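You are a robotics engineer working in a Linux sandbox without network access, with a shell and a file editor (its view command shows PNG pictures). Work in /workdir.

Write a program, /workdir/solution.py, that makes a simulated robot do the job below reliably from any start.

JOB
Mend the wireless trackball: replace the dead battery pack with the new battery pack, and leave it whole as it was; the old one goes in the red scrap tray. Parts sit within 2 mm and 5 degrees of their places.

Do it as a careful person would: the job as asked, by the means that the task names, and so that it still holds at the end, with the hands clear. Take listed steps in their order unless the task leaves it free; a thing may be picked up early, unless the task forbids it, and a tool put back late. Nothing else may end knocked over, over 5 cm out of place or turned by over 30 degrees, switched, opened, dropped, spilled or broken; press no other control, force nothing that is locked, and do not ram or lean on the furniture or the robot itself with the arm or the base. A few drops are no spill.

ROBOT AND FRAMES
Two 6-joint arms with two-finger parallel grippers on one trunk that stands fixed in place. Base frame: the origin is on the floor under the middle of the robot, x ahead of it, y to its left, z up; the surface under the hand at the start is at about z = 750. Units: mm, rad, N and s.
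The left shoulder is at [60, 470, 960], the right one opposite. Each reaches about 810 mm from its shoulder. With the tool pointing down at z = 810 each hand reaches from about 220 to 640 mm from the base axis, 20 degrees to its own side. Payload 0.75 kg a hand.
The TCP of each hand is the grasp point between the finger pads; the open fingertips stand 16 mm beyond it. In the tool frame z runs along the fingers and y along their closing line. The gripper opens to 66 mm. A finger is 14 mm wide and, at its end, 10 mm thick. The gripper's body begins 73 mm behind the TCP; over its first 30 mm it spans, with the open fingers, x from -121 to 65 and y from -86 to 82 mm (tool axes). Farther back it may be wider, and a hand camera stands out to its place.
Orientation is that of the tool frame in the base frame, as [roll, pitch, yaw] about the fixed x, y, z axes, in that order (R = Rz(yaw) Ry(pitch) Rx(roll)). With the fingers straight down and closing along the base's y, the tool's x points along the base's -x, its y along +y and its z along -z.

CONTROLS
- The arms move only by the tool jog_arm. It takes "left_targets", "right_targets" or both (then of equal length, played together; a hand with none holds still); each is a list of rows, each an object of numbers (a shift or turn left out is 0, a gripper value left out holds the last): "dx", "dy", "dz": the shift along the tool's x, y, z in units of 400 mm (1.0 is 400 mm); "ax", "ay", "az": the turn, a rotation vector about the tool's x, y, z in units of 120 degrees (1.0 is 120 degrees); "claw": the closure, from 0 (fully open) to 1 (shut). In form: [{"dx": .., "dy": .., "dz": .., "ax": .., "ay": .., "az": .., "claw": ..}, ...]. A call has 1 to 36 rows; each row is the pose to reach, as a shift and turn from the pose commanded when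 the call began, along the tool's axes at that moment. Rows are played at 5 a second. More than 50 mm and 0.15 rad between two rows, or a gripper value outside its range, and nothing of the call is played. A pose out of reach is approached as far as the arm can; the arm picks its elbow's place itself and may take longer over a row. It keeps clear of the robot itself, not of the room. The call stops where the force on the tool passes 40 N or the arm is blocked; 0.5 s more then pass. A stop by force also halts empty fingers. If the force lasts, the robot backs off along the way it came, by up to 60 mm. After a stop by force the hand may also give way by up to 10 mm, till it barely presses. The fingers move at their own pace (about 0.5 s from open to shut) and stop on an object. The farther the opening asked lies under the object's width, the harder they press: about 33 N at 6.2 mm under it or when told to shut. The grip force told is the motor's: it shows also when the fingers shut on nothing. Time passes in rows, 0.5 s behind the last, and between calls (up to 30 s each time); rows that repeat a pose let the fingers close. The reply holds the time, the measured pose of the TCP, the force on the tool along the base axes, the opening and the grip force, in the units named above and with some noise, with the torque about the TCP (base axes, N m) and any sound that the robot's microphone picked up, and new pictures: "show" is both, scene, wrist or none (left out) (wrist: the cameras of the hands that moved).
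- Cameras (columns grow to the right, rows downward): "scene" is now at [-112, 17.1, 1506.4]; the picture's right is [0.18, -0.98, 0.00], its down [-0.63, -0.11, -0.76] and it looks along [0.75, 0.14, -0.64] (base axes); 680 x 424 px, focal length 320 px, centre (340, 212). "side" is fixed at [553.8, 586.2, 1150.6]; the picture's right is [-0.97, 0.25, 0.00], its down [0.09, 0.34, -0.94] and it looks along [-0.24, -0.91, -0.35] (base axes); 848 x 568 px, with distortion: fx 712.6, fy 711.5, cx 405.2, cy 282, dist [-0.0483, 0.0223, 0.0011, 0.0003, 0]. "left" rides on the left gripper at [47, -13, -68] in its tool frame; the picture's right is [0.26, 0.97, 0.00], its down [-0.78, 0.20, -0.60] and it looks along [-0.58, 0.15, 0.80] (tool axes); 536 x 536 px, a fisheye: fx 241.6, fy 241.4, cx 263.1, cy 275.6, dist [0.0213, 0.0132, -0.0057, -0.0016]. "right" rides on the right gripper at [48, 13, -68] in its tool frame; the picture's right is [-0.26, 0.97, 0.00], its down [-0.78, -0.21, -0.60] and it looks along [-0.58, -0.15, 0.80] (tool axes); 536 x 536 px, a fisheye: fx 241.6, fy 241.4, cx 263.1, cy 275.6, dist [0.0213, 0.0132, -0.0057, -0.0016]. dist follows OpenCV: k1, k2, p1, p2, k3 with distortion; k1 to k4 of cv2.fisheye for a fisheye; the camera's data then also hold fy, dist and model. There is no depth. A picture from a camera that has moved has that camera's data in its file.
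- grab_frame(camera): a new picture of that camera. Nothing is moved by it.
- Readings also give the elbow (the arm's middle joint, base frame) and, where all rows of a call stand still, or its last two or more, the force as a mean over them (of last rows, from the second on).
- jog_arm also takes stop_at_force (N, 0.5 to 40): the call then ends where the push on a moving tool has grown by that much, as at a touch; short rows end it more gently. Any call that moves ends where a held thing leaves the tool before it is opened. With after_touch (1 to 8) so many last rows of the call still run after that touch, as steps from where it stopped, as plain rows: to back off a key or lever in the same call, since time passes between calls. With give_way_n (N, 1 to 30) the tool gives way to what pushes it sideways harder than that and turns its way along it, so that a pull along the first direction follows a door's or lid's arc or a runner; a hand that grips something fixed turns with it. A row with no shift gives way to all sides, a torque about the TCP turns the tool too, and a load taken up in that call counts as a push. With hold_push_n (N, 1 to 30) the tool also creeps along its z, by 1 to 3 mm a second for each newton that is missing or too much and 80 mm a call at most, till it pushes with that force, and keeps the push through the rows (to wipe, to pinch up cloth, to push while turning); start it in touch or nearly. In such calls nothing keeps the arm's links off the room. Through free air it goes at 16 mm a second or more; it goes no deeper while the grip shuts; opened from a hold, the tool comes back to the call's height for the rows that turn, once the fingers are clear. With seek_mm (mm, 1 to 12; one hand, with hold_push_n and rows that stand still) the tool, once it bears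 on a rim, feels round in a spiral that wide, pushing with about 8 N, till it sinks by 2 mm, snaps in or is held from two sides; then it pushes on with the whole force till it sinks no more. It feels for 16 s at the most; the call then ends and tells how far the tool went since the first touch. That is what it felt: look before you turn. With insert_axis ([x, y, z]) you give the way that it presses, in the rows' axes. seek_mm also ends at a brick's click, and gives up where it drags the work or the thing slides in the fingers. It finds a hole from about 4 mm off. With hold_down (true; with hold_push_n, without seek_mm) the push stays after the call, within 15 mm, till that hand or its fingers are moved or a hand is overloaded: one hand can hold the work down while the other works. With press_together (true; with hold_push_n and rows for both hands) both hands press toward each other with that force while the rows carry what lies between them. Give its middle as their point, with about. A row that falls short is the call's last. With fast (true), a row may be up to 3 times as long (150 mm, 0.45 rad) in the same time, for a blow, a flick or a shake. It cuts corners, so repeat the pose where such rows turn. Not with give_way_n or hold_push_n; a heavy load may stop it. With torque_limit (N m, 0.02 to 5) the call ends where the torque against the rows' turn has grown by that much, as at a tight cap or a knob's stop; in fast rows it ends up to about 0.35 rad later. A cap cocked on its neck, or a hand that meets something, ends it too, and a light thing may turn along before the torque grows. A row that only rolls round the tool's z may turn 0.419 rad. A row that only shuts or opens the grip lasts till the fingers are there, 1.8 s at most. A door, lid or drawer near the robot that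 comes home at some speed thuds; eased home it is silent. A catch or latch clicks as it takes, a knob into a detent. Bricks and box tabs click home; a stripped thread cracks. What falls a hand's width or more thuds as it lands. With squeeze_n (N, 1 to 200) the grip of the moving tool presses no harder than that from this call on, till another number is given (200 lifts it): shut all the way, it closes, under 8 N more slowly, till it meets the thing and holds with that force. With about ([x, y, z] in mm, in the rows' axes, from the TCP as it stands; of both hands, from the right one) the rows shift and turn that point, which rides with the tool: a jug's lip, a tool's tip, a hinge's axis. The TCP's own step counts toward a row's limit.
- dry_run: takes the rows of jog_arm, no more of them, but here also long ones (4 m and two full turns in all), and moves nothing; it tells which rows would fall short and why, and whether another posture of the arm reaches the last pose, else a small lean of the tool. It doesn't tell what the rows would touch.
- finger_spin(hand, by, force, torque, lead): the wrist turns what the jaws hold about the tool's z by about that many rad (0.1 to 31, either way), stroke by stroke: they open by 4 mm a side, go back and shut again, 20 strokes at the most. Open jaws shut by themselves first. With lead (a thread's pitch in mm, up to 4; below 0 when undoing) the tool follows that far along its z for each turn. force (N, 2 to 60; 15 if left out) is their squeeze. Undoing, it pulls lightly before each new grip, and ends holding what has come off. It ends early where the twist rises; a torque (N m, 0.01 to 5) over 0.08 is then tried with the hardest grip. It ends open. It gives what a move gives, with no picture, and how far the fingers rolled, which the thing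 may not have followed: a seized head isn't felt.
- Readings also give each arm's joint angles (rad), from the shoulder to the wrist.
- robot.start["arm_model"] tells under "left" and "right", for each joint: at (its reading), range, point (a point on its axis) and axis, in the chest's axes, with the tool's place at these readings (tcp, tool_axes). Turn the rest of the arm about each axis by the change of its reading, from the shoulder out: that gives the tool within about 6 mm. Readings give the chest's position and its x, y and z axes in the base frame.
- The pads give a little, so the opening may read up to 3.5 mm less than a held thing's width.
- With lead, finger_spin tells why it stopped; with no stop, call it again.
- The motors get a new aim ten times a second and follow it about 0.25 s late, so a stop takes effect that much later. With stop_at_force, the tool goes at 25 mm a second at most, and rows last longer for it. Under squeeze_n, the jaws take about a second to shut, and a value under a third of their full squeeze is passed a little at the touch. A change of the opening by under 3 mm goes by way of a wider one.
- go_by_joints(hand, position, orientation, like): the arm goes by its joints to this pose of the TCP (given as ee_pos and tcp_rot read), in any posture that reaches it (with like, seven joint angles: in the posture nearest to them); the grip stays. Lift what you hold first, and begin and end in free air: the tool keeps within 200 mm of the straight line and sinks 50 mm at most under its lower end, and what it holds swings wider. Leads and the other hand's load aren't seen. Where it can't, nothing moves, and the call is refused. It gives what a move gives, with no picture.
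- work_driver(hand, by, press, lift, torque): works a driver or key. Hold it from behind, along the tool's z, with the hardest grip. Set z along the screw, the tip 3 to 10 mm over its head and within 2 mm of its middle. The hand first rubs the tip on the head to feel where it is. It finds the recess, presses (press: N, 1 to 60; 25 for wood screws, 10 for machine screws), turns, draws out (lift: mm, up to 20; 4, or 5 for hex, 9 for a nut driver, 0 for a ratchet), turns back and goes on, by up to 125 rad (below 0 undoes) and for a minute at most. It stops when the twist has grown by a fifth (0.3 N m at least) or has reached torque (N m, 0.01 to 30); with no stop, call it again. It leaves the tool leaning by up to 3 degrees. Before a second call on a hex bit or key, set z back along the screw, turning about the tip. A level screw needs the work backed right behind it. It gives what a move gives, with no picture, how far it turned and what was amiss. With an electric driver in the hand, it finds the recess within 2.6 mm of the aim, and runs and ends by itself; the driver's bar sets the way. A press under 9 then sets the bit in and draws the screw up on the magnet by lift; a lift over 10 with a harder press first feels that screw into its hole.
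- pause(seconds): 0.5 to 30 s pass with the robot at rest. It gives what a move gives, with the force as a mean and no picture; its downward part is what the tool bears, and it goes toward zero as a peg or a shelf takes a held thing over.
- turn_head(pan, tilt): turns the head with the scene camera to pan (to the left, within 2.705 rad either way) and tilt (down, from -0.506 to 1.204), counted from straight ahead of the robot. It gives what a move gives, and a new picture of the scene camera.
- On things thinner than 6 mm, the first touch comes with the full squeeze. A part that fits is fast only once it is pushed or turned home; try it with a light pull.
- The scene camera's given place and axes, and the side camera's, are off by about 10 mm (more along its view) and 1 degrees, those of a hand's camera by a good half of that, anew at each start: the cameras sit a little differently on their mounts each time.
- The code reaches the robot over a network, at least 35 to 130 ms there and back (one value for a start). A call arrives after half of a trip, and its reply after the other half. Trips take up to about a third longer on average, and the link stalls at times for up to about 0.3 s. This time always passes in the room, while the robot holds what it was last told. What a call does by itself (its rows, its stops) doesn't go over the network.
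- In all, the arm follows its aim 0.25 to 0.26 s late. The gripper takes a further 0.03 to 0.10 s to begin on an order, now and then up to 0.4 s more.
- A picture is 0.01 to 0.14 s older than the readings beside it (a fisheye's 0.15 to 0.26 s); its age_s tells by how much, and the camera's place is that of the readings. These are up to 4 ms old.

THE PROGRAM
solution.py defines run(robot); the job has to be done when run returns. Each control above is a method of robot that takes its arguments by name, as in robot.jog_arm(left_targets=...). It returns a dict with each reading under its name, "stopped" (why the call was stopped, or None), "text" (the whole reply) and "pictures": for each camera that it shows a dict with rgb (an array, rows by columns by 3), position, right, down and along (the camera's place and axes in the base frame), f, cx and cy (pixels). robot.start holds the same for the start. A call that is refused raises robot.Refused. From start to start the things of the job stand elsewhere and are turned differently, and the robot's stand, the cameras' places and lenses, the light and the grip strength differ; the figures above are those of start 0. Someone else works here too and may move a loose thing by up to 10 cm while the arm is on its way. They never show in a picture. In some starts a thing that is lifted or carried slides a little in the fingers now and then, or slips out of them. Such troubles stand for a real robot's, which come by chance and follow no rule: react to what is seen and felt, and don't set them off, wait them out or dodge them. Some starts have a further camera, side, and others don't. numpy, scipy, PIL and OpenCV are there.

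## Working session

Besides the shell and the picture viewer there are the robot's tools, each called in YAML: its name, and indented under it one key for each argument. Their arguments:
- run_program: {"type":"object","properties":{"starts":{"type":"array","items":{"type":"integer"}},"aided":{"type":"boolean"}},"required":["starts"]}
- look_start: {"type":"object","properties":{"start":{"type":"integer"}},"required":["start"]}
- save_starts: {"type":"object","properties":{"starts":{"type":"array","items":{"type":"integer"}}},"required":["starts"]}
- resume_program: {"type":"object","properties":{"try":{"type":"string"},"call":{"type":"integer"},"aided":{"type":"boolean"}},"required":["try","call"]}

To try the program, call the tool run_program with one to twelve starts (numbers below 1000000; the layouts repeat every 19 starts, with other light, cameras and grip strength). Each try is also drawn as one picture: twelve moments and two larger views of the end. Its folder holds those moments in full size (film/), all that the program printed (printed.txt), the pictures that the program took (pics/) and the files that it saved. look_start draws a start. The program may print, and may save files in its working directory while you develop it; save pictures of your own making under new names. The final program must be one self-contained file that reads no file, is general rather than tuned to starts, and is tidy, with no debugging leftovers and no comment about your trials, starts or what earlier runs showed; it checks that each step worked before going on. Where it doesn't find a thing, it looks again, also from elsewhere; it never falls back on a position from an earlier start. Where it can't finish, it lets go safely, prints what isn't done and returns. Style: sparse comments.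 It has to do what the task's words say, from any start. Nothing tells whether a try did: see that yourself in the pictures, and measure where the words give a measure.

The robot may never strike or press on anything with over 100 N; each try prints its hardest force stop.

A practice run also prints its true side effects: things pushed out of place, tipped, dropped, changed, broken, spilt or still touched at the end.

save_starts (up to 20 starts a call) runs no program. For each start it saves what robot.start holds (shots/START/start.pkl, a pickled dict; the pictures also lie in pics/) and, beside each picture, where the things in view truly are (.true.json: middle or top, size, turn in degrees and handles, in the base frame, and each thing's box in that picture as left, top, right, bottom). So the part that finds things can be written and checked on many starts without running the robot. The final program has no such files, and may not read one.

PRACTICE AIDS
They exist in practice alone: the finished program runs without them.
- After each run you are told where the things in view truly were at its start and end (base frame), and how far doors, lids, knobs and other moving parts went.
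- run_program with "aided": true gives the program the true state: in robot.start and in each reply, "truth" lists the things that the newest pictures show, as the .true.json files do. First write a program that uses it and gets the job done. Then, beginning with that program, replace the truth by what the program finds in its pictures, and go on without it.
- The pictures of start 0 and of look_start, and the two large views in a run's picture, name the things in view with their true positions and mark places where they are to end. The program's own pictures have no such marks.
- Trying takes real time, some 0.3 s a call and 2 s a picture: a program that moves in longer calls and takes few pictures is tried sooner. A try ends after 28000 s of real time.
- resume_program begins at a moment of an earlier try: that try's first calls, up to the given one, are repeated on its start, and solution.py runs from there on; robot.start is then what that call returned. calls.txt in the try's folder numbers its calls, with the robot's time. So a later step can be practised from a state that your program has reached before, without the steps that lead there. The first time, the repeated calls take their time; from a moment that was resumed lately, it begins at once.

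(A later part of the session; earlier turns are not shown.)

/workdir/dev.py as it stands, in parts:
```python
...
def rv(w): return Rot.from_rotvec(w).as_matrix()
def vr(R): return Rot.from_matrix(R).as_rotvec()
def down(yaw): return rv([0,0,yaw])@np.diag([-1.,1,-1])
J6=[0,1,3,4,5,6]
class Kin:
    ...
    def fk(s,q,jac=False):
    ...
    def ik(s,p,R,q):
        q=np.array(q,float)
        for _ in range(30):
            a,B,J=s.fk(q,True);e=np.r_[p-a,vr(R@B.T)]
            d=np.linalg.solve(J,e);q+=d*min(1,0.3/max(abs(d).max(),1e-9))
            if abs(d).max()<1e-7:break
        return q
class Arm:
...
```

run_program:
  starts: [2,3]

```text
start 2: the program ran to its end; ended at 68 s after 49 calls; force stops 0; side effects: none; picture: runs/003_start2/film.png
truly, at the start (base frame, mm): wireless trackball middle [401.0, 5.0, 772.0], turned -91.0 degrees; new battery pack middle [318.0, 109.0, 757.0], turned -27.0 degrees; palm cover middle [370.0, 6.0, 775.0], turned -91.0 degrees; red scrap tray top [390.0, -135.0, 754.0], turned -90.0 degrees; scrap tray middle [390.0, -135.0, 760.0], turned -90.0 degrees; instruction card middle [432.0, -303.0, 751.0], turned -91.0 degrees; lid middle [670.0, 45.0, 960.0], turned -90.0 degrees; cross screwdriver middle [575.0, -265.0, 765.0], turned -76.0 degrees; game case middle [650.0, -86.0, 785.0], turned -101.0 degrees; game case middle [650.0, -83.0, 771.0], turned -84.0 degrees; water bottle middle [670.0, 45.0, 856.0], turned -90.0 degrees; game case middle [650.0, -80.0, 757.0], turned -95.0 degrees; mug middle [610.0, 145.0, 797.0], turned -150.0 degrees
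truly, at the end (base frame, mm): wireless trackball middle [401.0, 5.0, 772.0], turned -91.0 degrees; new battery pack middle [318.0, 109.0, 757.0], turned -27.0 degrees; palm cover middle [370.0, 6.0, 775.0], turned -91.0 degrees; red scrap tray top [390.0, -135.0, 754.0], turned -90.0 degrees; scrap tray middle [390.0, -135.0, 760.0], turned -90.0 degrees; mug middle [610.0, 145.0, 797.0], turned -150.0 degrees; water bottle middle [670.0, 45.0, 856.0], turned -90.0 degrees; game case middle [650.0, -86.0, 785.0], turned -101.0 degrees; game case middle [650.0, -83.0, 771.0], turned -84.0 degrees; game case middle [650.0, -80.0, 757.0], turned -95.0 degrees; lid middle [670.0, 45.0, 960.0], turned -90.0 degrees; instruction card middle [432.0, -303.0, 751.0], turned -91.0 degrees; cross screwdriver middle [575.0, -265.0, 765.0], turned -76.0 degrees; sponge middle [568.0, 275.0, 766.0]; red game controller right stick middle [621.0, 419.0, 801.0], turned to 0.0 degrees (shut -22.0, open 22.0); top pedestal drawer middle [593.0, -80.0, 503.0], slid to 0.0 (shut 0.0, open 455.0)
truly, parts that move: red game controller right stick turns from -22 (shut) to 22 (open) degrees: 0 at the start, 0 to 0 on the way, 0 at the end; top pedestal drawer slides from 0 (shut) to 455 (open) mm: 0 at the start, 0 to 0 on the way, 0 at the end
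 [ 40. -40. -40.  40.  40.  40.] q [ 39.7   1.1 -45.6  32.1  45.7  37.3] lag [  0.3 -41.1   5.6   7.9  -5.7   2.7] F [0.4, 0.3, -3.4] [ 1.5  2.5 -2.9 -0.3  3.6 -1.1]
 45.6 cmd [ 40. -40. -40.  40.  40.  40.] q [ 39.5  -1.4 -42.8  32.3  43.2  37.2] lag [  0.5 -38.6   2.8   7.7  -3.2   2.8] F [0.7, -0.5, -3.7] [ 1.3 -0.  -0.1 -0.1  0.1 -1.1]
 46.6 cmd [ 40. -40. -40.  40.  40.  40.] q [ 39.5  -3.1 -42.4  32.5  42.1  38.2] lag [  0.5 -36.9   2.4   7.5  -2.1   1.8] F [0.7, 0.4, -2.4] [-0.7 -1.7  2.4  0.1 -1.  -0.2]
 47.7 cmd [ 40. -40. -40.  40.  40.  40.] q [ 39.5  -1.9 -45.9  32.5  44.5  38.3] lag [  0.5 -38.1   5.9   7.5  -4.5   1.7] F [0.0, 1.1, -3.3] [-0.7  1.5 -1.1  0.1  1.4 -0.1]
 49.1 cmd [-20.  20.  20. -20. -20. -20.] q [-17.3   9.6  15.  -20.  -16.8 -15. ] lag [-2.7 10.4  5.   0.  -3.2 -5. ] F [1.5, 2.6, 2.4] [ 0.5  0.9 -0.2 -0.4  1.1 -0.4]
 50.2 cmd [-20.  20.  20. -20. -20. -20.] q [-17.7   9.3  16.9 -19.2 -17.8 -15.5] lag [-2.3 10.7  3.1 -0.8 -2.2 -4.5] F [1.2, 2.5, 1.7] [ 0.1  0.6  0.6  0.4  0.1 -0.8]
 51.2 cmd [-20.  20.  20. -20. -20. -20.] q [-17.4  10.9  15.2 -20.3 -16.1 -15.2] lag [-2.6  9.1  4.8  0.3 -3.9 -4.8] F [0.8, 0.6, 3.0] [ 0.4  2.2 -3.1 -0.7  2.8 -0.5]
 56.8 cmd [-20.  20.  20. -20. -20. -20.] q [-18.1  11.7  19.3 -19.8 -18.3 -15.9] lag [-1.9  8.3  0.7 -0.2 -1.7 -4.1] F [-1.3, -0.7, 2.1] [ 0.7  1.1 -0.9 -0.2  0.6 -1.3]
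 62.5 cmd [-20.  20.  20. -20. -20. -20.] q [-18.4  12.6  22.  -20.4 -21.1 -15. ] lag [-1.6  7.4 -2.   0.4  1.1 -5. ] F [-0.4, -1.3, 1.0] [ 0.5 -0.  -0.2 -0.8 -0.2  1.6]
 68.1 cmd [-20.  20.  20. -20. -20. -20.] q [-18.2  14.   21.5 -21.5 -20.2 -14.7] lag [-1.8  6.  -1.5  1.5  0.2 -5.3] F [-1.6, -0.7, 0.8] [ 0.7 -0.7 -0.7 -1.9  0.7  2. ]
clock: 68.1
left_ee_pos: [299.2, 300.2, 1049.0]
left_tcp_rot: [3.136, -0.011, 3.141]
left_ft_force: [0.7, -0.7, -0.1]
left_mean force: [0.66, -0.55, -0.16]
left_moment: [0.05, -0.02, -0.01]
left_opening: 65.9
left_gripper_force: 0.1
left_joint angles: [0.614, -0.208, 0.0, 1.834, 0.003, 1.527, 0.614]
left_elbow: [58.4, 471.1, 1264.6]
right_ee_pos: [380.7, -10.0, 865.8]
right_tcp_rot: [-3.117, 0.009, -3.142]
right_ft_force: [-1.6, -0.7, 0.8]
right_mean force: [-1.1, -1.51, 1.0]
right_moment: [-0.03, 0.05, -0.01]
right_opening: 65.8
right_gripper_force: 0.1
right_joint angles: [0.969, 0.866, 0.0, 0.852, -0.019, 1.44, 0.97]
right_elbow: [209.1, -248.7, 1107.6]
chest position: [0.1, -0.0, 959.9]
chest axes: [[1.0, 0.0, 0.0], [0.0, 1.0, 0.0], [0.0, 0.0, 1.0]]
head pan, tilt: [0.19, 1.019]

start 3: the program ran to its end; ended at 64 s after 49 calls; force stops 0; side effects: none; picture: runs/003_start3/film.png
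truly, at the start (base frame, mm): wireless trackball middle [383.0, 10.0, 772.0], turned -124.0 degrees; new battery pack middle [392.0, 152.0, 757.0], turned 169.0 degrees; palm cover middle [358.0, 27.0, 775.0], turned -124.0 degrees; red scrap tray top [390.0, -135.0, 754.0], turned -90.0 degrees; scrap tray middle [390.0, -135.0, 760.0], turned -90.0 degrees; lid middle [670.0, 45.0, 960.0], turned -90.0 degrees; instruction card middle [375.0, -270.0, 751.0], turned -92.0 degrees; mug middle [610.0, 145.0, 797.0], turned -150.0 degrees; sponge middle [568.0, 275.0, 766.0]; water bottle middle [670.0, 45.0, 856.0], turned -90.0 degrees
truly, at the end (base frame, mm): wireless trackball middle [383.0, 10.0, 772.0], turned -124.0 degrees; new battery pack middle [392.0, 152.0, 757.0], turned 169.0 degrees; palm cover middle [358.0, 27.0, 775.0], turned -124.0 degrees; red scrap tray top [390.0, -135.0, 754.0], turned -90.0 degrees; scrap tray middle [390.0, -135.0, 760.0], turned -90.0 degrees; instruction card middle [375.0, -270.0, 751.0], turned -92.0 degrees; game case middle [650.0, -86.0, 785.0], turned -101.0 degrees; game case middle [650.0, -83.0, 771.0], turned -84.0 degrees; water bottle middle [670.0, 45.0, 856.0], turned -90.0 degrees; mug middle [610.0, 145.0, 797.0], turned -150.0 degrees; game case middle [650.0, -80.0, 757.0], turned -95.0 degrees; lid middle [670.0, 45.0, 960.0], turned -90.0 degrees; cross screwdriver middle [575.0, -265.0, 765.0], turned -76.0 degrees; sponge middle [568.0, 275.0, 766.0]; red game controller right stick middle [621.0, 419.0, 801.0], turned to 0.0 degrees (shut -22.0, open 22.0); top pedestal drawer middle [593.0, -80.0, 503.0], slid to 0.0 (shut 0.0, open 455.0)
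truly, parts that move: red game controller right stick turns from -22 (shut) to 22 (open) degrees: 0 at the start, 0 to 0 on the way, 0 at the end; top pedestal drawer slides from 0 (shut) to 455 (open) mm: 0 at the start, 0 to 0 on the way, 0 at the end
 40. -40. -40.  40.  40.  40.] q [ 38.8  -9.4 -25.   38.3  31.   39.8] lag [  1.2 -30.6 -15.    1.7   9.    0.2] F [0.5, 0.5, -4.6] [ 0.7 -1.3  2.4 -1.  -0.3  0.4]
 42.1 cmd [ 40. -40. -40.  40.  40.  40.] q [ 38.1 -10.3 -25.7  39.4  30.9  39.1] lag [  1.9 -29.7 -14.3   0.6   9.1   0.9] F [1.9, 1.5, -3.8] [-0.1 -2.2  1.7  0.  -0.5 -0.3]
 43.1 cmd [ 40. -40. -40.  40.  40.  40.] q [ 38.3  -9.5 -28.8  39.4  33.2  39.3] lag [  1.7 -30.5 -11.2   0.6   6.8   0.7] F [0.9, 2.0, -2.9] [ 0.1  0.6 -1.4  0.  -0.1 -0. ]
 44.0 cmd [ 40. -40. -40.  40.  40.  40.] q [ 37.9 -10.4 -29.   40.7  34.   39. ] lag [  2.1 -29.6 -11.   -0.7   6.    1. ] F [1.8, 2.7, -3.3] [-0.2 -0.3  0.4  1.4  0.7 -0.4]
 45.4 cmd [-20.  20.  20. -20. -20. -20.] q [-14.6   9.9  17.7 -13.  -21.1 -14.4] lag [-5.4 10.1  2.3 -7.   1.1 -5.6] F [-1.3, -2.4, 1.6] [ 1.2 -1.   2.  -0.3 -2.4  2.2]
 46.3 cmd [-20.  20.  20. -20. -20. -20.] q [-15.   15.2  13.7 -17.  -16.7 -18.2] lag [-5.   4.8  6.3 -3.  -3.3 -1.8] F [-5.6, -8.2, 0.7] [ 0.9  0.3 -0.9 -0.4  2.  -0.6]
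 47.3 cmd [-20.  20.  20. -20. -20. -20.] q [-15.   15.2  13.9 -17.  -17.  -18.2] lag [-5.   4.8  6.1 -3.  -3.  -1.8] F [-3.7, -6.8, 0.3] [ 0.9  0.3 -0.7 -0.4  1.7 -0.6]
 52.8 cmd [-20.  20.  20. -20. -20. -20.] q [-14.9  16.2  14.5 -17.6 -17.7 -18. ] lag [-5.1  3.8  5.5 -2.4 -2.3 -2. ] F [-3.4, -5.3, 0.9] [ 1.   0.3  1.8 -0.9  0.  -0.4]
 58.4 cmd [-20.  20.  20. -20. -20. -20.] q [-15.7  16.4  15.4 -16.  -17.7 -19.1] lag [-4.3  3.6  4.6 -4.  -2.3 -0.9] F [-3.0, -3.4, 0.8] [ 0.1 -1.5  2.8  0.7 -0.  -1.5]
 63.9 cmd [-20.  20.  20. -20. -20. -20.] q [-16.2  19.9  11.5 -17.1 -15.6 -17.5] lag [-3.8  0.1  8.5 -2.9 -4.4 -2.5] F [-1.9, -3.8, 0.6] [-0.3 -0.  -1.1  0.6  0.1  0.2]
clock: 63.9
left_ee_pos: [299.6, 300.6, 1049.7]
left_tcp_rot: [3.135, -0.01, 3.142]
left_ft_force: [1.1, 0.5, -0.4]
left_mean force: [1.06, -0.77, 0.02]
left_moment: [0.01, 0.02, -0.01]
left_opening: 66.1
left_gripper_force: 0.1
left_joint angles: [0.616, -0.208, 0.0, 1.833, 0.0, 1.529, 0.614]
left_elbow: [56.5, 468.3, 1264.9]
right_ee_pos: [379.6, -8.1, 865.4]
right_tcp_rot: [-3.119, 0.005, -3.138]
right_ft_force: [-1.9, -3.8, 0.6]
right_mean force: [-2.53, -3.71, 0.51]
right_moment: [0.02, -0.03, -0.02]
right_opening: 65.8
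right_gripper_force: 0.1
right_joint angles: [0.972, 0.871, 0.0, 0.843, -0.017, 1.445, 0.969]
right_elbow: [212.1, -247.2, 1106.4]
chest position: [0.1, 0.1, 959.9]
chest axes: [[1.0, 0.0, 0.0], [0.0, 1.0, 0.0], [0.0, 0.0, 1.0]]
head pan, tilt: [0.356, 0.902]
```

```bash
cd /workdir; ls runs; cat runs/003*/printed.txt; cat runs/004*/printed.txt | head -47
```

```text
002_start2
003_start2
003_start3
  5.5 cmd [-0. -0.  0.  0. -0. -0.] q [-1.6 -9.8  5.  -2.5  1.2 -4.9] lag [ 1.6  9.8 -5.   2.5 -1.2  4.9] F [-6.6, -10.6, -0.8] [ 0.2 -1.4  1.8  0.2 -1.9 -1.3]
  6.6 cmd [-0.  0. -0.  0.  0. -0.] q [-1.4 -8.8  3.3 -2.5  2.  -4.7] lag [ 1.4  8.8 -3.3  2.5 -2.   4.7] F [-5.1, -9.1, 0.2] [ 0.4 -0.5  2.   0.2 -1.1 -1.1]
  7.6 cmd [ 5. -5. -5.  5.  5.  5.] q [  4.3  -5.7 -13.4   1.7  11.1   0.6] lag [ 0.7  0.7  8.4  3.3 -6.1  4.4] F [-8.0, -11.9, -1.2] [ 1.1  0.7 -0.6  0.3  1.  -0.8]
  8.6 cmd [ 10. -10. -10.  10.  10.  10.] q [  8.   -7.3 -10.9   5.2   6.6   3.9] lag [ 2.  -2.7  0.9  4.8  3.4  6.1] F [5.1, 6.1, 1.8] [-1.2 -1.   1.9  0.9 -2.5 -0.4]
  9.7 cmd [ 15. -15. -15.  15.  15.  15.] q [ 13.7  -6.8 -20.7   7.5  19.6   9.5] lag [ 1.3 -8.2  5.7  7.5 -4.6  5.5] F [-3.3, -4.9, -1.7] [-0.5 -0.4  1.1 -0.9 -1.5 -0.9]
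 10.7 cmd [ 20. -20. -20.  20.  20.  20.] q [ 17.2  -7.8 -23.4  16.9  23.4  12.3] lag [  2.8 -12.2   3.4   3.1  -3.4   7.7] F [0.5, 0.9, -0.1] [-0.  -1.4  1.4 -1.5 -0.7  0.9]
 11.8 cmd [ 25. -25. -25.  25.  25.  25.] q [ 23.7  -6.4 -32.3  20.2  33.   21.8] lag [  1.3 -18.6   7.3   4.8  -8.    3.2] F [-1.4, -2.4, -0.8] [-0.5 -0.  -0.6 -0.2  1.9 -0.6]
 12.8 cmd [ 30. -30. -30.  30.  30.  30.] q [ 28.   -8.2 -39.8  25.   38.1  27. ] lag [  2.  -21.8   9.8   5.   -8.1   3. ] F [-3.1, -5.5, -2.6] [-0.2 -1.8  2.9  1.7 -2.  -0.4]
 13.8 cmd [ 35. -35. -35.  35.  35.  35.] q [ 32.   -7.3 -42.4  31.7  40.4  28.6] lag [  3.  -27.7   7.4   3.3  -5.4   6.4] F [2.9, 5.2, -1.2] [ 0.8  1.1  0.3 -0.6  0.3 -0.7]
 14.9 cmd [ 40. -40. -40.  40.  40.  40.] q [ 39.6  -7.6 -56.5  31.8  52.2  36.7] lag [  0.4 -32.4  16.5   8.2 -12.2   3.3] F [-2.3, -1.9, -3.6] [-0.6  0.7  0.3 -0.6  0.1 -1.6]
 16.1 cmd [ 45. -45. -45.  45.  45.  45.] q [ 43.4  -7.7 -58.5  39.3  55.3  40.3] lag [  1.6 -37.3  13.5   5.7 -10.3   4.7] F [5.7, 8.0, 0.4] [ 0.2  0.7 -1.7 -0.1  1.2  0.9]
 17.1 cmd [ 50. -50. -50.  50.  50.  50.] q [ 47.6 -13.9 -54.4  45.4  52.7  44.3] lag [  2.4 -36.1   4.4   4.6  -2.7   5.7] F [6.2, 9.2, -1.3] [ 0.4 -0.5  2.4  1.1 -1.4 -0. ]
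 18.2 cmd [ 50. -50. -50.  50.  50.  50.] q [ 47.8 -13.8 -55.9  45.4  54.1  44.6] lag [  2.2 -36.2   5.9   4.6  -4.1   5.4] F [5.8, 8.9, -0.8] [ 0.6 -0.4 -1.1 -0.9 -0.   0.3]
 19.2 cmd [ 50. -50. -50.  50.  50.  50.] q [ 48.  -12.8 -59.   45.4  56.2  44.9] lag [  2.  -37.2   9.    4.6  -6.2   5.1] F [6.4, 8.1, -0.4] [ 0.8  2.5 -4.2 -0.9  2.1  0.6]
 20.2 cmd [ 50. -50. -50.  50.  50.  50.] q [ 47.3 -14.4 -57.4  47.3  55.   44.2] lag [  2.7 -35.6   7.4   2.7  -5.    5.8] F [5.1, 9.3, -1.1] [ 0.1  1.  -2.6  1.   0.9 -0.2]
 21.3 cmd [ 45. -45. -45.  45.  45.  45.] q [ 47.2 -14.9 -56.7  46.1  53.   44.1] lag [ -2.2 -30.1  11.7  -1.1  -8.    0.9] F [5.8, 9.9, -0.5] [ 0.   0.5  0.1  1.8  0.9 -0.3]
 22.4 cmd [ 40. -40. -40.  40.  40.  40.] q [ 42.1 -15.1 -57.2  39.7  51.   41.2] lag [ -2.1 -24.9  17.2   0.3 -11.   -1.2] F [3.2, 4.7, -1.5] [-0.1  0.3 -0.4  0.3  1.9 -0.1]
 23.4 cmd [ 35. -35. -35.  35.  35.  35.] q [ 35.2 -15.2 -41.4  39.8  35.6  33.7] lag [ -0.2 -19.8   6.4  -4.8  -0.6   1.3] F [6.1, 10.8, 1.4] [-0.   0.2 -2.6  0.5  0.5  1.3]
 24.4 cmd [ 30. -30. -30.  30.  30.  30.] q [ 33.6 -15.3 -38.4  27.3  32.1  33.6] lag [ -3.6 -14.7   8.4   2.7  -2.1  -3.6] F [4.3, 9.8, 1.3] [ 0.4  2.1 -2.7 -0.1  2.   1.3]
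 25.4 cmd [ 25. -25. -25.  25.  25.  25.] q [ 27.1 -17.  -28.1  24.4  23.1  27. ] lag [-2.1 -8.   3.1  0.6  1.9 -2. ] F [4.1, 8.0, 2.7] [ 0.9  0.3  0.6  1.  -1.  -0.4]
 26.5 cmd [ 20. -20. -20.  20.  20.  20.] q [ 21.9 -15.4 -30.1  19.   28.3  24.2] lag [-1.9 -4.6 10.1  1.  -8.3 -4.2] F [-4.1, -6.4, -0.9] [ 0.7  0.  -1.3 -1.3  2.2 -0.1]
 27.5 cmd [ 15. -15. -15.  15.  15.  15.] q [ 15.  -15.  -27.1  16.   20.7  17.4] lag [ 0.  -0.  12.1 -1.  -5.7 -2.4] F [-1.6, -3.6, 0.5] [ 0.8  0.4 -0.4 -0.4 -0.4  0. ]
 28.6 cmd [ 10. -10. -10.  10.  10.  10.] q [ 12.  -15.4 -19.7   6.9  15.1  14.9] lag [-2.   5.4  9.7  3.1 -5.1 -4.9] F [-2.2, -2.0, 1.6] [-0.2 -0.   0.1  0.5  1.  -0.4]
 29.6 cmd [ 5. -5. -5.  5.  5.  5.] q [  6.9 -14.3  -6.2   5.3   2.9  11.9] lag [-1.9  9.3  1.2 -0.3  2.1 -6.9] F [2.1, 2.9, 3.3] [-0.3  1.1 -2.4 -1.   0.8  0.6]
 30.6 cmd [-0. -0.  0.  0. -0. -0.] q [ 2.7 -5.  -6.   2.2  2.2  0.9] lag [-2.7  5.   6.  -2.2 -2.2 -0.9] F [-4.4, -6.3, 0.4] [ 0.5  0.4 -0.3  0.9  0.1  1.5]
 31.6 cmd [-5.  5.  5. -5. -5. -5.] q [-1.  -5.1  0.3 -7.2 -4.3 -3.8] lag [-4.  10.1  4.7  2.2 -0.7 -1.2] F [1.3, 1.4, 2.5] [ 0.8  0.3 -0.9  0.4 -0.4 -1.1]
 32.7 cmd [-10.  10.  10. -10. -10. -10.] q [ -6.8   3.4   0.3 -10.4  -6.3  -7.2] lag [-3.2  6.6  9.7  0.4 -3.7 -2.8] F [-2.7, -4.9, 1.2] [ 0.   1.8 -2.9  0.2  2.6  0.5]
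 33.7 cmd [-15.  15.  15. -15. -15. -15.] q [-12.6   9.3   1.  -13.5  -6.5 -10.4] lag [-2.4  5.7 14.  -1.5 -8.5 -4.6] F [-0.8, 0.0, 2.3] [-0.8  0.6 -2.3 -0.9  0.4  0.3]
 34.9 cmd [-20.  20.  20. -20. -20. -20.] q [-18.7  15.7   6.6 -15.8 -11.7 -15. ] lag [-1.3  4.3 13.4 -4.2 -8.3 -5. ] F [-3.3, -4.5, 1.3] [ 0.1  0.1 -1.7  0.8  0.2 -0.4]
 35.9 cmd [-20.  20.  20. -20. -20. -20.] q [-18.8  15.5   8.  -15.8 -12.9 -15.1] lag [-1.2  4.5 12.  -4.2 -7.1 -4.9] F [-1.0, -1.4, 2.6] [ 0.  -0.1 -0.2  0.8 -1.  -0.4]
 37.0 cmd [-20.  20.  20. -20. -20. -20.] q [-18.8  16.4   7.  -16.4 -12.  -15.1] lag [-1.2  3.6 13.  -3.6 -8.  -4.9] F [-1.3, -2.2, 1.6] [-0.   0.8 -1.2  0.2 -0.1 -0.4]
 38.0 cmd [-21.  21.  21. -21. -21. -21.] q [-19.9  14.9  16.3 -16.4 -19.8 -16. ] lag [-1.1  6.1  4.7 -4.6 -1.2 -5. ] F [2.4, 3.4, 2.3] [ 0.9 -0.7  1.   0.2 -1.9  0.6]
 39.0 cmd [-22.  22.  22. -22. -22. -22.] q [-21.1  16.4  14.5 -16.5 -19.5 -17.3] lag [-0.9  5.6  7.5 -5.5 -2.5 -4.7] F [1.0, 2.8, 1.9] [-0.3  0.7 -0.8  0.2 -0.6  0.4]
 40.0 cmd [-23.  23.  23. -23. -23. -23.] q [-21.9  16.3  21.3 -17.6 -24.6 -17.8] lag [-1.1  6.7  1.7 -5.4  1.6 -5.2] F [1.8, 2.2, 2.1] [ 0.9  0.7 -0.9 -1.   0.3 -0.1]
 41.1 cmd [-24.  24.  24. -24. -24. -24.] q [-22.2  16.9  20.7 -26.9 -23.7 -21.8] lag [-1.8  7.1  3.3  2.9 -0.3 -2.2] F [-3.9, -6.1, 0.2] [ 0.6  1.3 -1.6 -0.3  1.2 -0.2]
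 42.1 cmd [-25.  25.  25. -25. -25. -25.] q [-22.3  16.7  21.8 -26.9 -24.6 -19.9] lag [-2.7  8.3  3.2  1.9 -0.4 -5.1] F [-1.9, -4.4, 0.9] [ 0.5 -0.9 -0.5 -0.3  0.3  1.7]
 43.1 cmd [-26.  26.  26. -26. -26. -26.] q [-23.9  18.3  19.5 -26.9 -23.8 -21.6] lag [-2.1  7.7  6.5  0.9 -2.2 -4.4] F [-0.3, -1.8, 2.7] [ 0.9  0.6 -2.8 -0.3  1.1  0.1]
 44.6 cmd [ 40. -40. -40.  40.  40.  40.] q [ 39.7   1.1 -45.6  32.1  45.7  37.3] lag [  0.3 -41.1   5.6   7.9  -5.7   2.7] F [0.4, 0.3, -3.4] [ 1.5  2.5 -2.9 -0.3  3.6 -1.1]
 45.6 cmd [ 40. -40. -40.  40.  40.  40.] q [ 39.5  -1.4 -42.8  32.3  43.2  37.2] lag [  0.5 -38.6   2.8   7.7  -3.2   2.8] F [0.7, -0.5, -3.7] [ 1.3 -0.  -0.1 -0.1  0.1 -1.1]
 46.6 cmd [ 40. -40. -40.  40.  40.  40.] q [ 39.5  -3.1 -42.4  32.5  42.1  38.2] lag [  0.5 -36.9   2.4   7.5  -2.1   1.8] F [0.7, 0.4, -2.4] [-0.7 -1.7  2.4  0.1 -1.  -0.2]
 47.7 cmd [ 40. -40. -40.  40.  40.  40.] q [ 39.5  -1.9 -45.9  32.5  44.5  38.3] lag [  0.5 -38.1   5.9   7.5  -4.5   1.7] F [0.0, 1.1, -3.3] [-0.7  1.5 -1.1  0.1  1.4 -0.1]
 49.1 cmd [-20.  20.  20. -20. -20. -20.] q [-17.3   9.6  15.  -20.  -16.8 -15. ] lag [-2.7 10.4  5.   0.  -3.2 -5. ] F [1.5, 2.6, 2.4] [ 0.5  0.9 -0.2 -0.4  1.1 -0.4]
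 50.2 cmd [-20.  20.  20. -20. -20. -20.] q [-17.7   9.3  16.9 -19.2 -17.8 -15.5] lag [-2.3 10.7  3.1 -0.8 -2.2 -4.5] F [1.2, 2.5, 1.7] [ 0.1  0.6  0.6  0.4  0.1 -0.8]
 51.2 cmd [-20.  20.  20. -20. -20. -20.] q [-17.4  10.9  15.2 -20.3 -16.1 -15.2] lag [-2.6  9.1  4.8  0.3 -3.9 -4.8] F [0.8, 0.6, 3.0] [ 0.4  2.2 -3.1 -0.7  2.8 -0.5]
 56.8 cmd [-20.  20.  20. -20. -20. -20.] q [-18.1  11.7  19.3 -19.8 -18.3 -15.9] lag [-1.9  8.3  0.7 -0.2 -1.7 -4.1] F [-1.3, -0.7, 2.1] [ 0.7  1.1 -0.9 -0.2  0.6 -1.3]
 62.5 cmd [-20.  20.  20. -20. -20. -20.] q [-18.4  12.6  22.  -20.4 -21.1 -15. ] lag [-1.6  7.4 -2.   0.4  1.1 -5. ] F [-0.4, -1.3, 1.0] [ 0.5 -0.  -0.2 -0.8 -0.2  1.6]
 68.1 cmd [-20.  20.  20. -20. -20. -20.] q [-18.2  14.   21.5 -21.5 -20.2 -14.7] lag [-1.8  6.  -1.5  1.5  0.2 -5.3] F [-1.6, -0.7, 0.8] [ 0.7 -0.7 -0.7 -1.9  0.7  2. ]
clock: 68.1
left_ee_pos: [299.2, 300.2, 1049.0]
left_tcp_rot: [3.136, -0.011, 3.141]
left_ft_force: [0.7, -0.7, -0.1]
left_mean force: [0.66, -0.55, -0.16]
left_moment: [0.05, -0.02, -0.01]
left_opening: 65.9
left_gripper_force: 0.1
left_joint angles: [0.614, -0.208, 0.0, 1.834, 0.003, 1.527, 0.614]
left_elbow: [58.4, 471.1, 1264.6]
right_ee_pos: [380.7, -10.0, 865.8]
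right_tcp_rot: [-3.117, 0.009, -3.142]
right_ft_force: [-1.6, -0.7, 0.8]
right_mean force: [-1.1, -1.51, 1.0]
right_moment: [-0.03, 0.05, -0.01]
right_opening: 65.8
right_gripper_force: 0.1
right_joint angles: [0.969, 0.866, 0.0, 0.852, -0.019, 1.44, 0.97]
right_elbow: [209.1, -248.7, 1107.6]
chest position: [0.1, -0.0, 959.9]
chest axes: [[1.0, 0.0, 0.0], [0.0, 1.0, 0.0], [0.0, 0.0, 1.0]]
head pan, tilt: [0.19, 1.019]
  5.4 cmd [-0.  0. -0.  0.  0. -0.] q [ 4.4 -7.4  1.2  1.7  5.4  2.7] lag [-4.4  7.4 -1.2 -1.7 -5.4 -2.7] F [-5.5, -9.7, -0.2] [ 1.3  0.7 -1.4 -0.6  2.1  1.3]
  6.3 cmd [-0.  0. -0.  0.  0. -0.] q [ 4.1 -8.8  3.8  2.   2.   2.3] lag [-4.1  8.8 -3.8 -2.  -2.  -2.3] F [-6.5, -8.9, -0.3] [ 1.  -2.7  3.2 -0.4 -1.3  1. ]
  7.3 cmd [ 5. -5. -5.  5.  5.  5.] q [ 3.8 -7.  -4.3  4.7  4.1  0.8] lag [ 1.2  2.  -0.7  0.3  0.9  4.2] F [-4.7, -7.0, -0.9] [ 0.7 -0.9  2.1  0.4 -1.2 -0.6]
  8.2 cmd [ 10. -10. -10.  10.  10.  10.] q [ 9.3 -7.  -9.5  6.4 10.4  6.1] lag [ 0.7 -3.  -0.5  3.6 -0.4  3.9] F [-4.8, -7.9, -2.3] [ 0.2 -0.9  1.8  0.1  0.1 -0.3]
  9.2 cmd [ 15. -15. -15.  15.  15.  15.] q [ 12.3  -6.6 -15.9  12.8  15.7   9.6] lag [ 2.7 -8.4  0.9  2.2 -0.7  5.4] F [-4.6, -7.8, -1.8] [ 0.2 -1.5  1.5 -0.6 -0.6 -0.8]
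 10.2 cmd [ 20. -20. -20.  20.  20.  20.] q [ 18.3  -5.6 -20.1  16.6  20.1  15.3] lag [  1.7 -14.4   0.1   3.4  -0.1   4.7] F [-2.0, -3.0, -2.5] [ 1.1 -0.5  0.3  0.3  0.8 -0.1]
 11.1 cmd [ 25. -25. -25.  25.  25.  25.] q [ 22.5  -5.6 -27.   24.9  25.1  19. ] lag [  2.5 -19.4   2.    0.1  -0.1   6. ] F [-3.1, -4.1, -3.8] [-0.7  0.5 -1.6 -0.4  0.8  0.6]
 12.1 cmd [ 30. -30. -30.  30.  30.  30.] q [ 29.   -6.  -37.9  28.2  38.3  28.8] lag [  1.  -24.    7.9   1.8  -8.3   1.2] F [4.2, 6.4, 0.4] [ 0.8  0.1  1.5 -1.1 -2.1 -0.6]
 13.0 cmd [ 35. -35. -35.  35.  35.  35.] q [ 33.7  -7.8 -36.8  34.4  34.3  35.2] lag [  1.3 -27.2   1.8   0.6   0.7  -0.2] F [2.4, 2.2, -2.6] [ 0.6 -1.7  2.6  0.1 -2.  -1.2]
 14.0 cmd [ 40. -40. -40.  40.  40.  40.] q [ 38.1  -7.3 -46.6  36.8  47.3  39.9] lag [  1.9 -32.7   6.6   3.2  -7.3   0.1] F [-0.3, -2.3, -2.8] [-0.  -1.2  1.8 -0.6 -0.  -1.5]
 14.9 cmd [ 45. -45. -45.  45.  45.  45.] q [ 43.8  -7.4 -50.6  41.7  50.6  46.5] lag [  1.2 -37.6   5.6   3.3  -5.6  -1.5] F [3.1, 5.2, -2.6] [ 0.6  0.7 -2.2  0.3  3.3  0.1]
 15.9 cmd [ 50. -50. -50.  50.  50.  50.] q [ 49.   -9.2 -59.2  46.2  58.9  51.1] lag [  1.  -40.8   9.2   3.8  -8.9  -1.1] F [0.4, 1.7, -4.0] [-0.1  0.9  0.2  1.9  1.5 -0.3]
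 16.9 cmd [ 50. -50. -50.  50.  50.  50.] q [ 49.5 -10.5 -62.9  48.8  59.5  51.6] lag [  0.5 -39.5  12.9   1.2  -9.5  -1.6] F [-0.9, -0.5, -3.5] [ 0.4 -0.4 -0.5  0.4  0.2  0.3]
 17.8 cmd [ 50. -50. -50.  50.  50.  50.] q [ 48.8 -11.3 -63.1  49.8  58.8  50.9] lag [  1.2 -38.7  13.1   0.2  -8.8  -0.9] F [0.3, 0.5, -3.3] [-0.4 -0.2 -0.7  1.4 -0.5 -0.5]
 18.8 cmd [ 50. -50. -50.  50.  50.  50.] q [ 49.5 -12.1 -63.3  48.   58.8  51.7] lag [  0.5 -37.9  13.3   2.   -8.8  -1.7] F [1.0, 0.2, -2.8] [ 0.3 -1.   1.1 -0.3 -0.6  0.3]
 19.7 cmd [ 45. -45. -45.  45.  45.  45.] q [ 47.6 -12.7 -53.8  48.6  49.1  49.3] lag [ -2.6 -32.3   8.8  -3.6  -4.1  -4.3] F [8.0, 14.3, 1.0] [ 0.5 -1.6 -0.5  0.3 -0.2 -1. ]
 20.7 cmd [ 40. -40. -40.  40.  40.  40.] q [ 43.8 -14.4 -47.3  42.8  44.5  47.4] lag [ -3.8 -25.6   7.3  -2.8  -4.5  -7.4] F [0.2, 2.7, -1.4] [ 0.6 -1.3  3.  -0.5 -0.8  1.1]
 21.6 cmd [ 35. -35. -35.  35.  35.  35.] q [ 39.7 -12.6 -51.6  37.   47.1  43.7] lag [ -4.7 -22.4  16.6  -2.  -12.1  -8.7] F [1.0, 2.0, -1.6] [-0.4  0.5 -1.2  0.7  1.8  0.3]
 22.6 cmd [ 30. -30. -30.  30.  30.  30.] q [ 33.  -14.6 -38.4  36.   34.4  36.5] lag [ -3.  -15.4   8.4  -6.   -4.4  -6.5] F [5.1, 9.5, 1.6] [-0.2 -1.6  0.9 -0.3 -0.9  0.2]
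 23.6 cmd [ 25. -25. -25.  25.  25.  25.] q [ 29.8 -14.9 -37.4  30.2  33.7  33.6] lag [ -4.8 -10.1  12.4  -5.2  -8.7  -8.6] F [2.1, 4.2, 1.5] [-0.4 -1.8  2.   0.9 -1.6 -0.8]
 24.5 cmd [ 20. -20. -20.  20.  20.  20.] q [ 25.2 -16.1 -19.6  21.5  20.1  29.1] lag [-5.2 -3.9 -0.4 -1.5 -0.1 -9.1] F [5.0, 6.8, 1.7] [ 1.  -3.   4.8 -0.8 -3.3 -0.2]
 25.5 cmd [ 15. -15. -15.  15.  15.  15.] q [ 17.9 -14.5 -13.8  20.3  16.6  21.8] lag [-2.9 -0.5 -1.2 -5.3 -1.6 -6.8] F [-6.5, -8.6, -2.8] [ 0.8 -1.4 -0.4  0.  -0.7 -0.5]
 26.4 cmd [ 10. -10. -10.  10.  10.  10.] q [ 10.7 -14.4 -12.9  18.1  12.   14.7] lag [-0.7  4.4  2.9 -8.1 -2.  -4.7] F [0.7, 1.5, 1.8] [ 0.5 -1.3  0.5 -0.2 -0.3 -0.6]
 27.4 cmd [ 5. -5. -5.  5.  5.  5.] q [  7.4 -15.5  -9.8   9.1   7.8   4.9] lag [-2.4 10.5  4.8 -4.1 -2.8  0.1] F [0.4, 2.5, 2.6] [ 0.2 -2.4  3.6  0.7 -1.5  0.6]
 28.3 cmd [-0.  0. -0.  0.  0. -0.] q [  2.9 -10.5  -6.3   5.    3.8   0.8] lag [-2.9 10.5  6.3 -5.  -3.8 -0.8] F [0.4, 2.1, 2.6] [ 0.8 -0.4  0.1  0.7  0.5 -0.5]
 29.3 cmd [-5.  5.  5. -5. -5. -5.] q [-2.5 -4.2  4.6  0.6 -6.7 -4.2] lag [-2.5  9.2  0.4 -5.6  1.7 -0.8] F [-4.3, -4.7, 0.1] [-0.6 -3.1  4.   1.3 -3.  -0.5]
 30.2 cmd [-10.  10.  10. -10. -10. -10.] q [-6.1  1.2  3.1 -3.7 -6.  -7.3] lag [-3.9  8.8  6.9 -6.3 -4.  -2.7] F [1.4, 1.5, 3.4] [ 0.7  0.3 -0.5 -1.   0.6  0.3]
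 31.2 cmd [-15.  15.  15. -15. -15. -15.] q [-13.3   5.6   9.2  -7.3 -13.  -14. ] lag [-1.7  9.4  5.8 -7.7 -2.  -1. ] F [0.0, 1.4, 3.3] [ 0.6 -0.3  1.6  0.3 -1.3 -1.3]
 32.1 cmd [-20.  20.  20. -20. -20. -20.] q [-18.3  12.3  12.7 -13.6 -17.7 -17.1] lag [-1.7  7.7  7.3 -6.4 -2.3 -2.9] F [-3.7, -3.9, 0.5] [ 0.5 -2.6  2.1  1.1 -0.1 -0.5]
 33.1 cmd [-20.  20.  20. -20. -20. -20.] q [-18.2  14.1  10.  -14.7 -15.2 -16.8] lag [-1.8  5.9 10.  -5.3 -4.8 -3.2] F [-2.7, -3.7, 0.3] [ 0.7 -0.8 -0.6 -0.1  2.5 -0.2]
 34.0 cmd [-20.  20.  20. -20. -20. -20.] q [-18.4  14.1  10.7 -14.7 -15.9 -17.1] lag [-1.6  5.9  9.3 -5.3 -4.1 -2.9] F [-2.1, -4.1, 1.8] [ 0.4 -0.8  0.  -0.1  1.8 -0.4]
 35.0 cmd [-21.  21.  21. -21. -21. -21.] q [-18.9  13.2  18.1 -15.  -20.2 -16.4] lag [-2.1  7.8  2.9 -6.  -0.8 -4.6] F [0.3, 1.4, 1.4] [-0.1 -1.7  2.5 -0.4 -1.5  0.2]
 36.0 cmd [-22.  22.  22. -22. -22. -22.] q [-21.   14.8  17.1 -15.1 -20.8 -18.5] lag [-1.   7.2  4.9 -6.9 -1.2 -3.5] F [2.2, 4.0, 2.1] [-0.2 -0.1  1.5 -0.4 -2.1 -0.9]
 36.9 cmd [-23.  23.  23. -23. -23. -23.] q [-21.7  14.2  20.7 -15.1 -23.7 -19.2] lag [-1.3  8.8  2.3 -7.9  0.7 -3.8] F [1.5, 3.3, 2.6] [ 1.1 -0.7  1.  -0.4 -1.   0.4]
 37.9 cmd [-24.  24.  24. -24. -24. -24.] q [-22.9  21.1  15.4 -17.2 -17.1 -20. ] lag [-1.1  2.9  8.6 -6.8 -6.9 -4. ] F [-6.8, -9.9, -0.4] [-0.1 -0.8  2.8  0.5 -1.4 -0.3]
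 38.9 cmd [-25.  25.  25. -25. -25. -25.] q [-23.1  21.5  15.  -17.2 -17.1 -20.1] lag [-1.9  3.5 10.  -7.8 -7.9 -4.9] F [-2.0, -1.1, 1.6] [-0.2 -1.4  2.4  0.5 -1.4 -0.5]
 39.8 cmd [-26.  26.  26. -26. -26. -26.] q [-23.4  22.8  15.5 -18.3 -17.3 -19.2] lag [-2.6  3.2 10.5 -7.7 -8.7 -6.8] F [-3.6, -5.6, 1.4] [ 1.5 -2.1  2.9 -0.7 -1.6  0.4]
 41.2 cmd [ 40. -40. -40.  40.  40.  40.] q [ 38.8  -9.4 -25.   38.3  31.   39.8] lag [  1.2 -30.6 -15.    1.7   9.    0.2] F [0.5, 0.5, -4.6] [ 0.7 -1.3  2.4 -1.  -0.3  0.4]
 42.1 cmd [ 40. -40. -40.  40.  40.  40.] q [ 38.1 -10.3 -25.7  39.4  30.9  39.1] lag [  1.9 -29.7 -14.3   0.6   9.1   0.9] F [1.9, 1.5, -3.8] [-0.1 -2.2  1.7  0.  -0.5 -0.3]
 43.1 cmd [ 40. -40. -40.  40.  40.  40.] q [ 38.3  -9.5 -28.8  39.4  33.2  39.3] lag [  1.7 -30.5 -11.2   0.6   6.8   0.7] F [0.9, 2.0, -2.9] [ 0.1  0.6 -1.4  0.  -0.1 -0. ]
 44.0 cmd [ 40. -40. -40.  40.  40.  40.] q [ 37.9 -10.4 -29.   40.7  34.   39. ] lag [  2.1 -29.6 -11.   -0.7   6.    1. ] F [1.8, 2.7, -3.3] [-0.2 -0.3  0.4  1.4  0.7 -0.4]
 45.4 cmd [-20.  20.  20. -20. -20. -20.] q [-14.6   9.9  17.7 -13.  -21.1 -14.4] lag [-5.4 10.1  2.3 -7.   1.1 -5.6] F [-1.3, -2.4, 1.6] [ 1.2 -1.   2.  -0.3 -2.4  2.2]
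 46.3 cmd [-20.  20.  20. -20. -20. -20.] q [-15.   15.2  13.7 -17.  -16.7 -18.2] lag [-5.   4.8  6.3 -3.  -3.3 -1.8] F [-5.6, -8.2, 0.7] [ 0.9  0.3 -0.9 -0.4  2.  -0.6]
 47.3 cmd [-20.  20.  20. -20. -20. -20.] q [-15.   15.2  13.9 -17.  -17.  -18.2] lag [-5.   4.8  6.1 -3.  -3.  -1.8] F [-3.7, -6.8, 0.3] [ 0.9  0.3 -0.7 -0.4  1.7 -0.6]
 52.8 cmd [-20.  20.  20. -20. -20. -20.] q [-14.9  16.2  14.5 -17.6 -17.7 -18. ] lag [-5.1  3.8  5.5 -2.4 -2.3 -2. ] F [-3.4, -5.3, 0.9] [ 1.   0.3  1.8 -0.9  0.  -0.4]
 58.4 cmd [-20.  20.  20. -20. -20. -20.] q [-15.7  16.4  15.4 -16.  -17.7 -19.1] lag [-4.3  3.6  4.6 -4.  -2.3 -0.9] F [-3.0, -3.4, 0.8] [ 0.1 -1.5  2.8  0.7 -0.  -1.5]
 63.9 cmd [-20.  20.  20. -20. -20. -20.] q [-16.2  19.9  11.5 -17.1 -15.6 -17.5] lag [-3.8  0.1  8.5 -2.9 -4.4 -2.5] F [-1.9, -3.8, 0.6] [-0.3 -0.  -1.1  0.6  0.1  0.2]
clock: 63.9
left_ee_pos: [299.6, 300.6, 1049.7]
left_tcp_rot: [3.135, -0.01, 3.142]
left_ft_force: [1.1, 0.5, -0.4]
left_mean force: [1.06, -0.77, 0.02]
left_moment: [0.01, 0.02, -0.01]
left_opening: 66.1
left_gripper_force: 0.1
left_joint angles: [0.616, -0.208, 0.0, 1.833, 0.0, 1.529, 0.614]
left_elbow: [56.5, 468.3, 1264.9]
right_ee_pos: [379.6, -8.1, 865.4]
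right_tcp_rot: [-3.119, 0.005, -3.138]
right_ft_force: [-1.9, -3.8, 0.6]
right_mean force: [-2.53, -3.71, 0.51]
right_moment: [0.02, -0.03, -0.02]
right_opening: 65.8
right_gripper_force: 0.1
right_joint angles: [0.972, 0.871, 0.0, 0.843, -0.017, 1.445, 0.969]
right_elbow: [212.1, -247.2, 1106.4]
chest position: [0.1, 0.1, 959.9]
chest axes: [[1.0, 0.0, 0.0], [0.0, 1.0, 0.0], [0.0, 0.0, 1.0]]
head pan, tilt: [0.356, 0.902]cat: 'runs/004*/printed.txt': No such file or directory
```

```bash
cd /workdir; cat >> dev.py <<'E'

class Arm2(Arm):
    UP=np.array([2,8,7,4,3,4])*1e-3
    DN=np.array([-2,-36,-12,-4,-3,-4])*1e-3
    def __init__(s,robot,h):
        Arm.__init__(s,robot,h);s.qc=s.q.copy();s.lag=np.array([s.DN,s.UP]);s.f=open('log_%s.txt'%h,'a')
    def read(s,r):
        s.p=np.array(r[s.h+'_ee_pos']);R=Rot.from_euler('xyz',r[s.h+'_tcp_rot']).as_matrix();s.last=r
        s.qr=np.array(r[s.h+'_joint angles'])[J6]
        a,B,J=s.k.fk(s.qr,True);W=np.array([1/.15]*3+[1/1.2e-3]*3)
        A=np.vstack([J*W[:,None],np.eye(6)/1.2e-3]);b=np.r_[W*np.r_[s.p-a,vr(R@B.T)],np.zeros(6)]
        s.q=s.qr+np.linalg.lstsq(A,b,rcond=None)[0];s.R=s.k.fk(s.q)[1];s.F=np.array(r[s.h+'_ft_force'])
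    def play(s,qs,claw=None,**kw):
        rows=[]
        for q in qs:
            p,R=s.k.fk(q);a=s.cR.T@(p-s.cp)/400;b=vr(s.cR.T@R)/np.radians(120)
            row=dict(dx=a[0],dy=a[1],dz=a[2],ax=b[0],ay=b[1],az=b[2])
            if claw is not None: row['claw']=claw
            rows.append({k:float(v) for k,v in row.items()})
        qa=s.q.copy();qca=s.qc.copy()
        r=s.r.jog_arm(**{s.h+'_targets':rows},**kw)
        s.cp,s.cR,s.qc=p,R,q;s.read(r)
        s.log.append(dict(q0=qa,qc0=qca,qs=np.array(qs),q=s.q.copy(),t=r['clock'],F=s.F,stopped=r['stopped']))
        return r
    def go(s,p,R=None,step=20,hold=2,**kw):
        R=s.R if R is None else R;p=np.array(p,float)
        w=vr(R@s.R.T);n=max(1,int(np.ceil(max(np.linalg.norm(p-s.p)/step,np.linalg.norm(w)/0.1))))
        q=s.q.copy();lag=s.qc-s.q;qs=[]
        for i in range(1,n+1):
            q2=s.k.ik(s.p+(p-s.p)*i/n,rv(w*i/n)@s.R,q);d=q2-q;q=q2
            lag=np.where(d>1.5e-3/n,s.lag[1],np.where(d<-1.5e-3/n,s.lag[0],lag));qs.append(q+lag)
        r=s.play(qs+[qs[-1]]*hold,**kw)
        s.say('go',p,R);return r
    def say(s,tag,p,R):
        r=s.last
        print('%5.1f'%r['clock'],tag,s.h[0],'p',np.round(s.p,1),'err',np.round(s.p-p,1),np.round(np.degrees(vr(s.R@R.T)),1),'F',s.F,'open',r[s.h+'_opening'],r[s.h+'_gripper_force'],r['stopped'] or '',[ (k,r[k]) for k in r if 'sound' in k or 'heard' in k] or '',file=s.f,flush=True)
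    def settle(s,p,R,tol=1.0,n=4,**kw):
        for i in range(n):
            s.go(p,R,**kw)
            if np.linalg.norm(s.p-p)<tol:break
    def grip(s,claw,n=5,**kw):
        r=s.play([s.qc]*n,claw=claw,**kw);s.say('grip',s.p,s.R);return r
    def shot(s,cam=None):
        return s.r.grab_frame(camera=cam or s.h)
def truth(r): return {t['name']:t for t in r['truth']}
E
cat > solution.py <<'E'
import sys; sys.path.insert(0,'/workdir')
from dev import *
def run(robot):
    L=Arm2(robot,'left');A=Arm2(robot,'right')
    T=truth(robot.start)
    c=np.array(T['palm cover']['centre']);R=down(np.radians(T['palm cover']['yaw']+90))
    L.go([250,400,1050])
    A.go([c[0]+8,c[1],900],R)
    for z in (830,810,795):
        A.settle(np.array([c[0]+8,c[1],z]),R);A.shot();A.shot('side')
E
cat > rl.sh <<'E'
#!/bin/bash
ls -dt /workdir/runs/* | head -${1:-1}
E
chmod +x rl.sh
```

```text
(no output)
```

run_program:
  starts: [2]
  aided: true

```text
start 2: the program ran to its end; ended at 21 s after 17 calls; force stops 0; side effects: tb cover is still touched; picture: runs/004_start2/film.png
truly, at the start (base frame, mm): wireless trackball middle [401.0, 5.0, 772.0], turned -91.0 degrees; new battery pack middle [318.0, 109.0, 757.0], turned -27.0 degrees; palm cover middle [370.0, 6.0, 775.0], turned -91.0 degrees; red scrap tray top [390.0, -135.0, 754.0], turned -90.0 degrees; scrap tray middle [390.0, -135.0, 760.0], turned -90.0 degrees; instruction card middle [432.0, -303.0, 751.0], turned -91.0 degrees; lid middle [670.0, 45.0, 960.0], turned -90.0 degrees; cross screwdriver middle [575.0, -265.0, 765.0], turned -76.0 degrees; game case middle [650.0, -86.0, 785.0], turned -101.0 degrees; game case middle [650.0, -83.0, 771.0], turned -84.0 degrees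; water bottle middle [670.0, 45.0, 856.0], turned -90.0 degrees; game case middle [650.0, -80.0, 757.0], turned -95.0 degrees; mug middle [610.0, 145.0, 797.0], turned -150.0 degrees
truly, at the end (base frame, mm): wireless trackball middle [401.0, 6.0, 772.0], turned -91.0 degrees; new battery pack middle [318.0, 109.0, 757.0], turned -27.0 degrees; palm cover middle [371.0, 6.0, 775.0], turned -91.0 degrees; red scrap tray top [390.0, -135.0, 754.0], turned -90.0 degrees; scrap tray middle [390.0, -135.0, 760.0], turned -90.0 degrees; mug middle [610.0, 145.0, 797.0], turned -150.0 degrees; game case middle [650.0, -86.0, 785.0], turned -101.0 degrees; game case middle [650.0, -83.0, 771.0], turned -84.0 degrees; game case middle [650.0, -80.0, 757.0], turned -95.0 degrees; water bottle middle [670.0, 45.0, 856.0], turned -90.0 degrees; sponge middle [568.0, 275.0, 766.0]; instruction card middle [432.0, -303.0, 751.0], turned -91.0 degrees; lid middle [670.0, 45.0, 960.0], turned -90.0 degrees; cross screwdriver middle [575.0, -265.0, 765.0], turned -76.0 degrees; top pedestal drawer middle [593.0, -80.0, 503.0], slid to 0.0 (shut 0.0, open 455.0); label printer middle [723.0, 280.0, 788.0], turned -90.0 degrees
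truly, parts that move: top pedestal drawer slides from 0 (shut) to 455 (open) mm: 0 at the start, 0 to 0 on the way, 0 at the end
```

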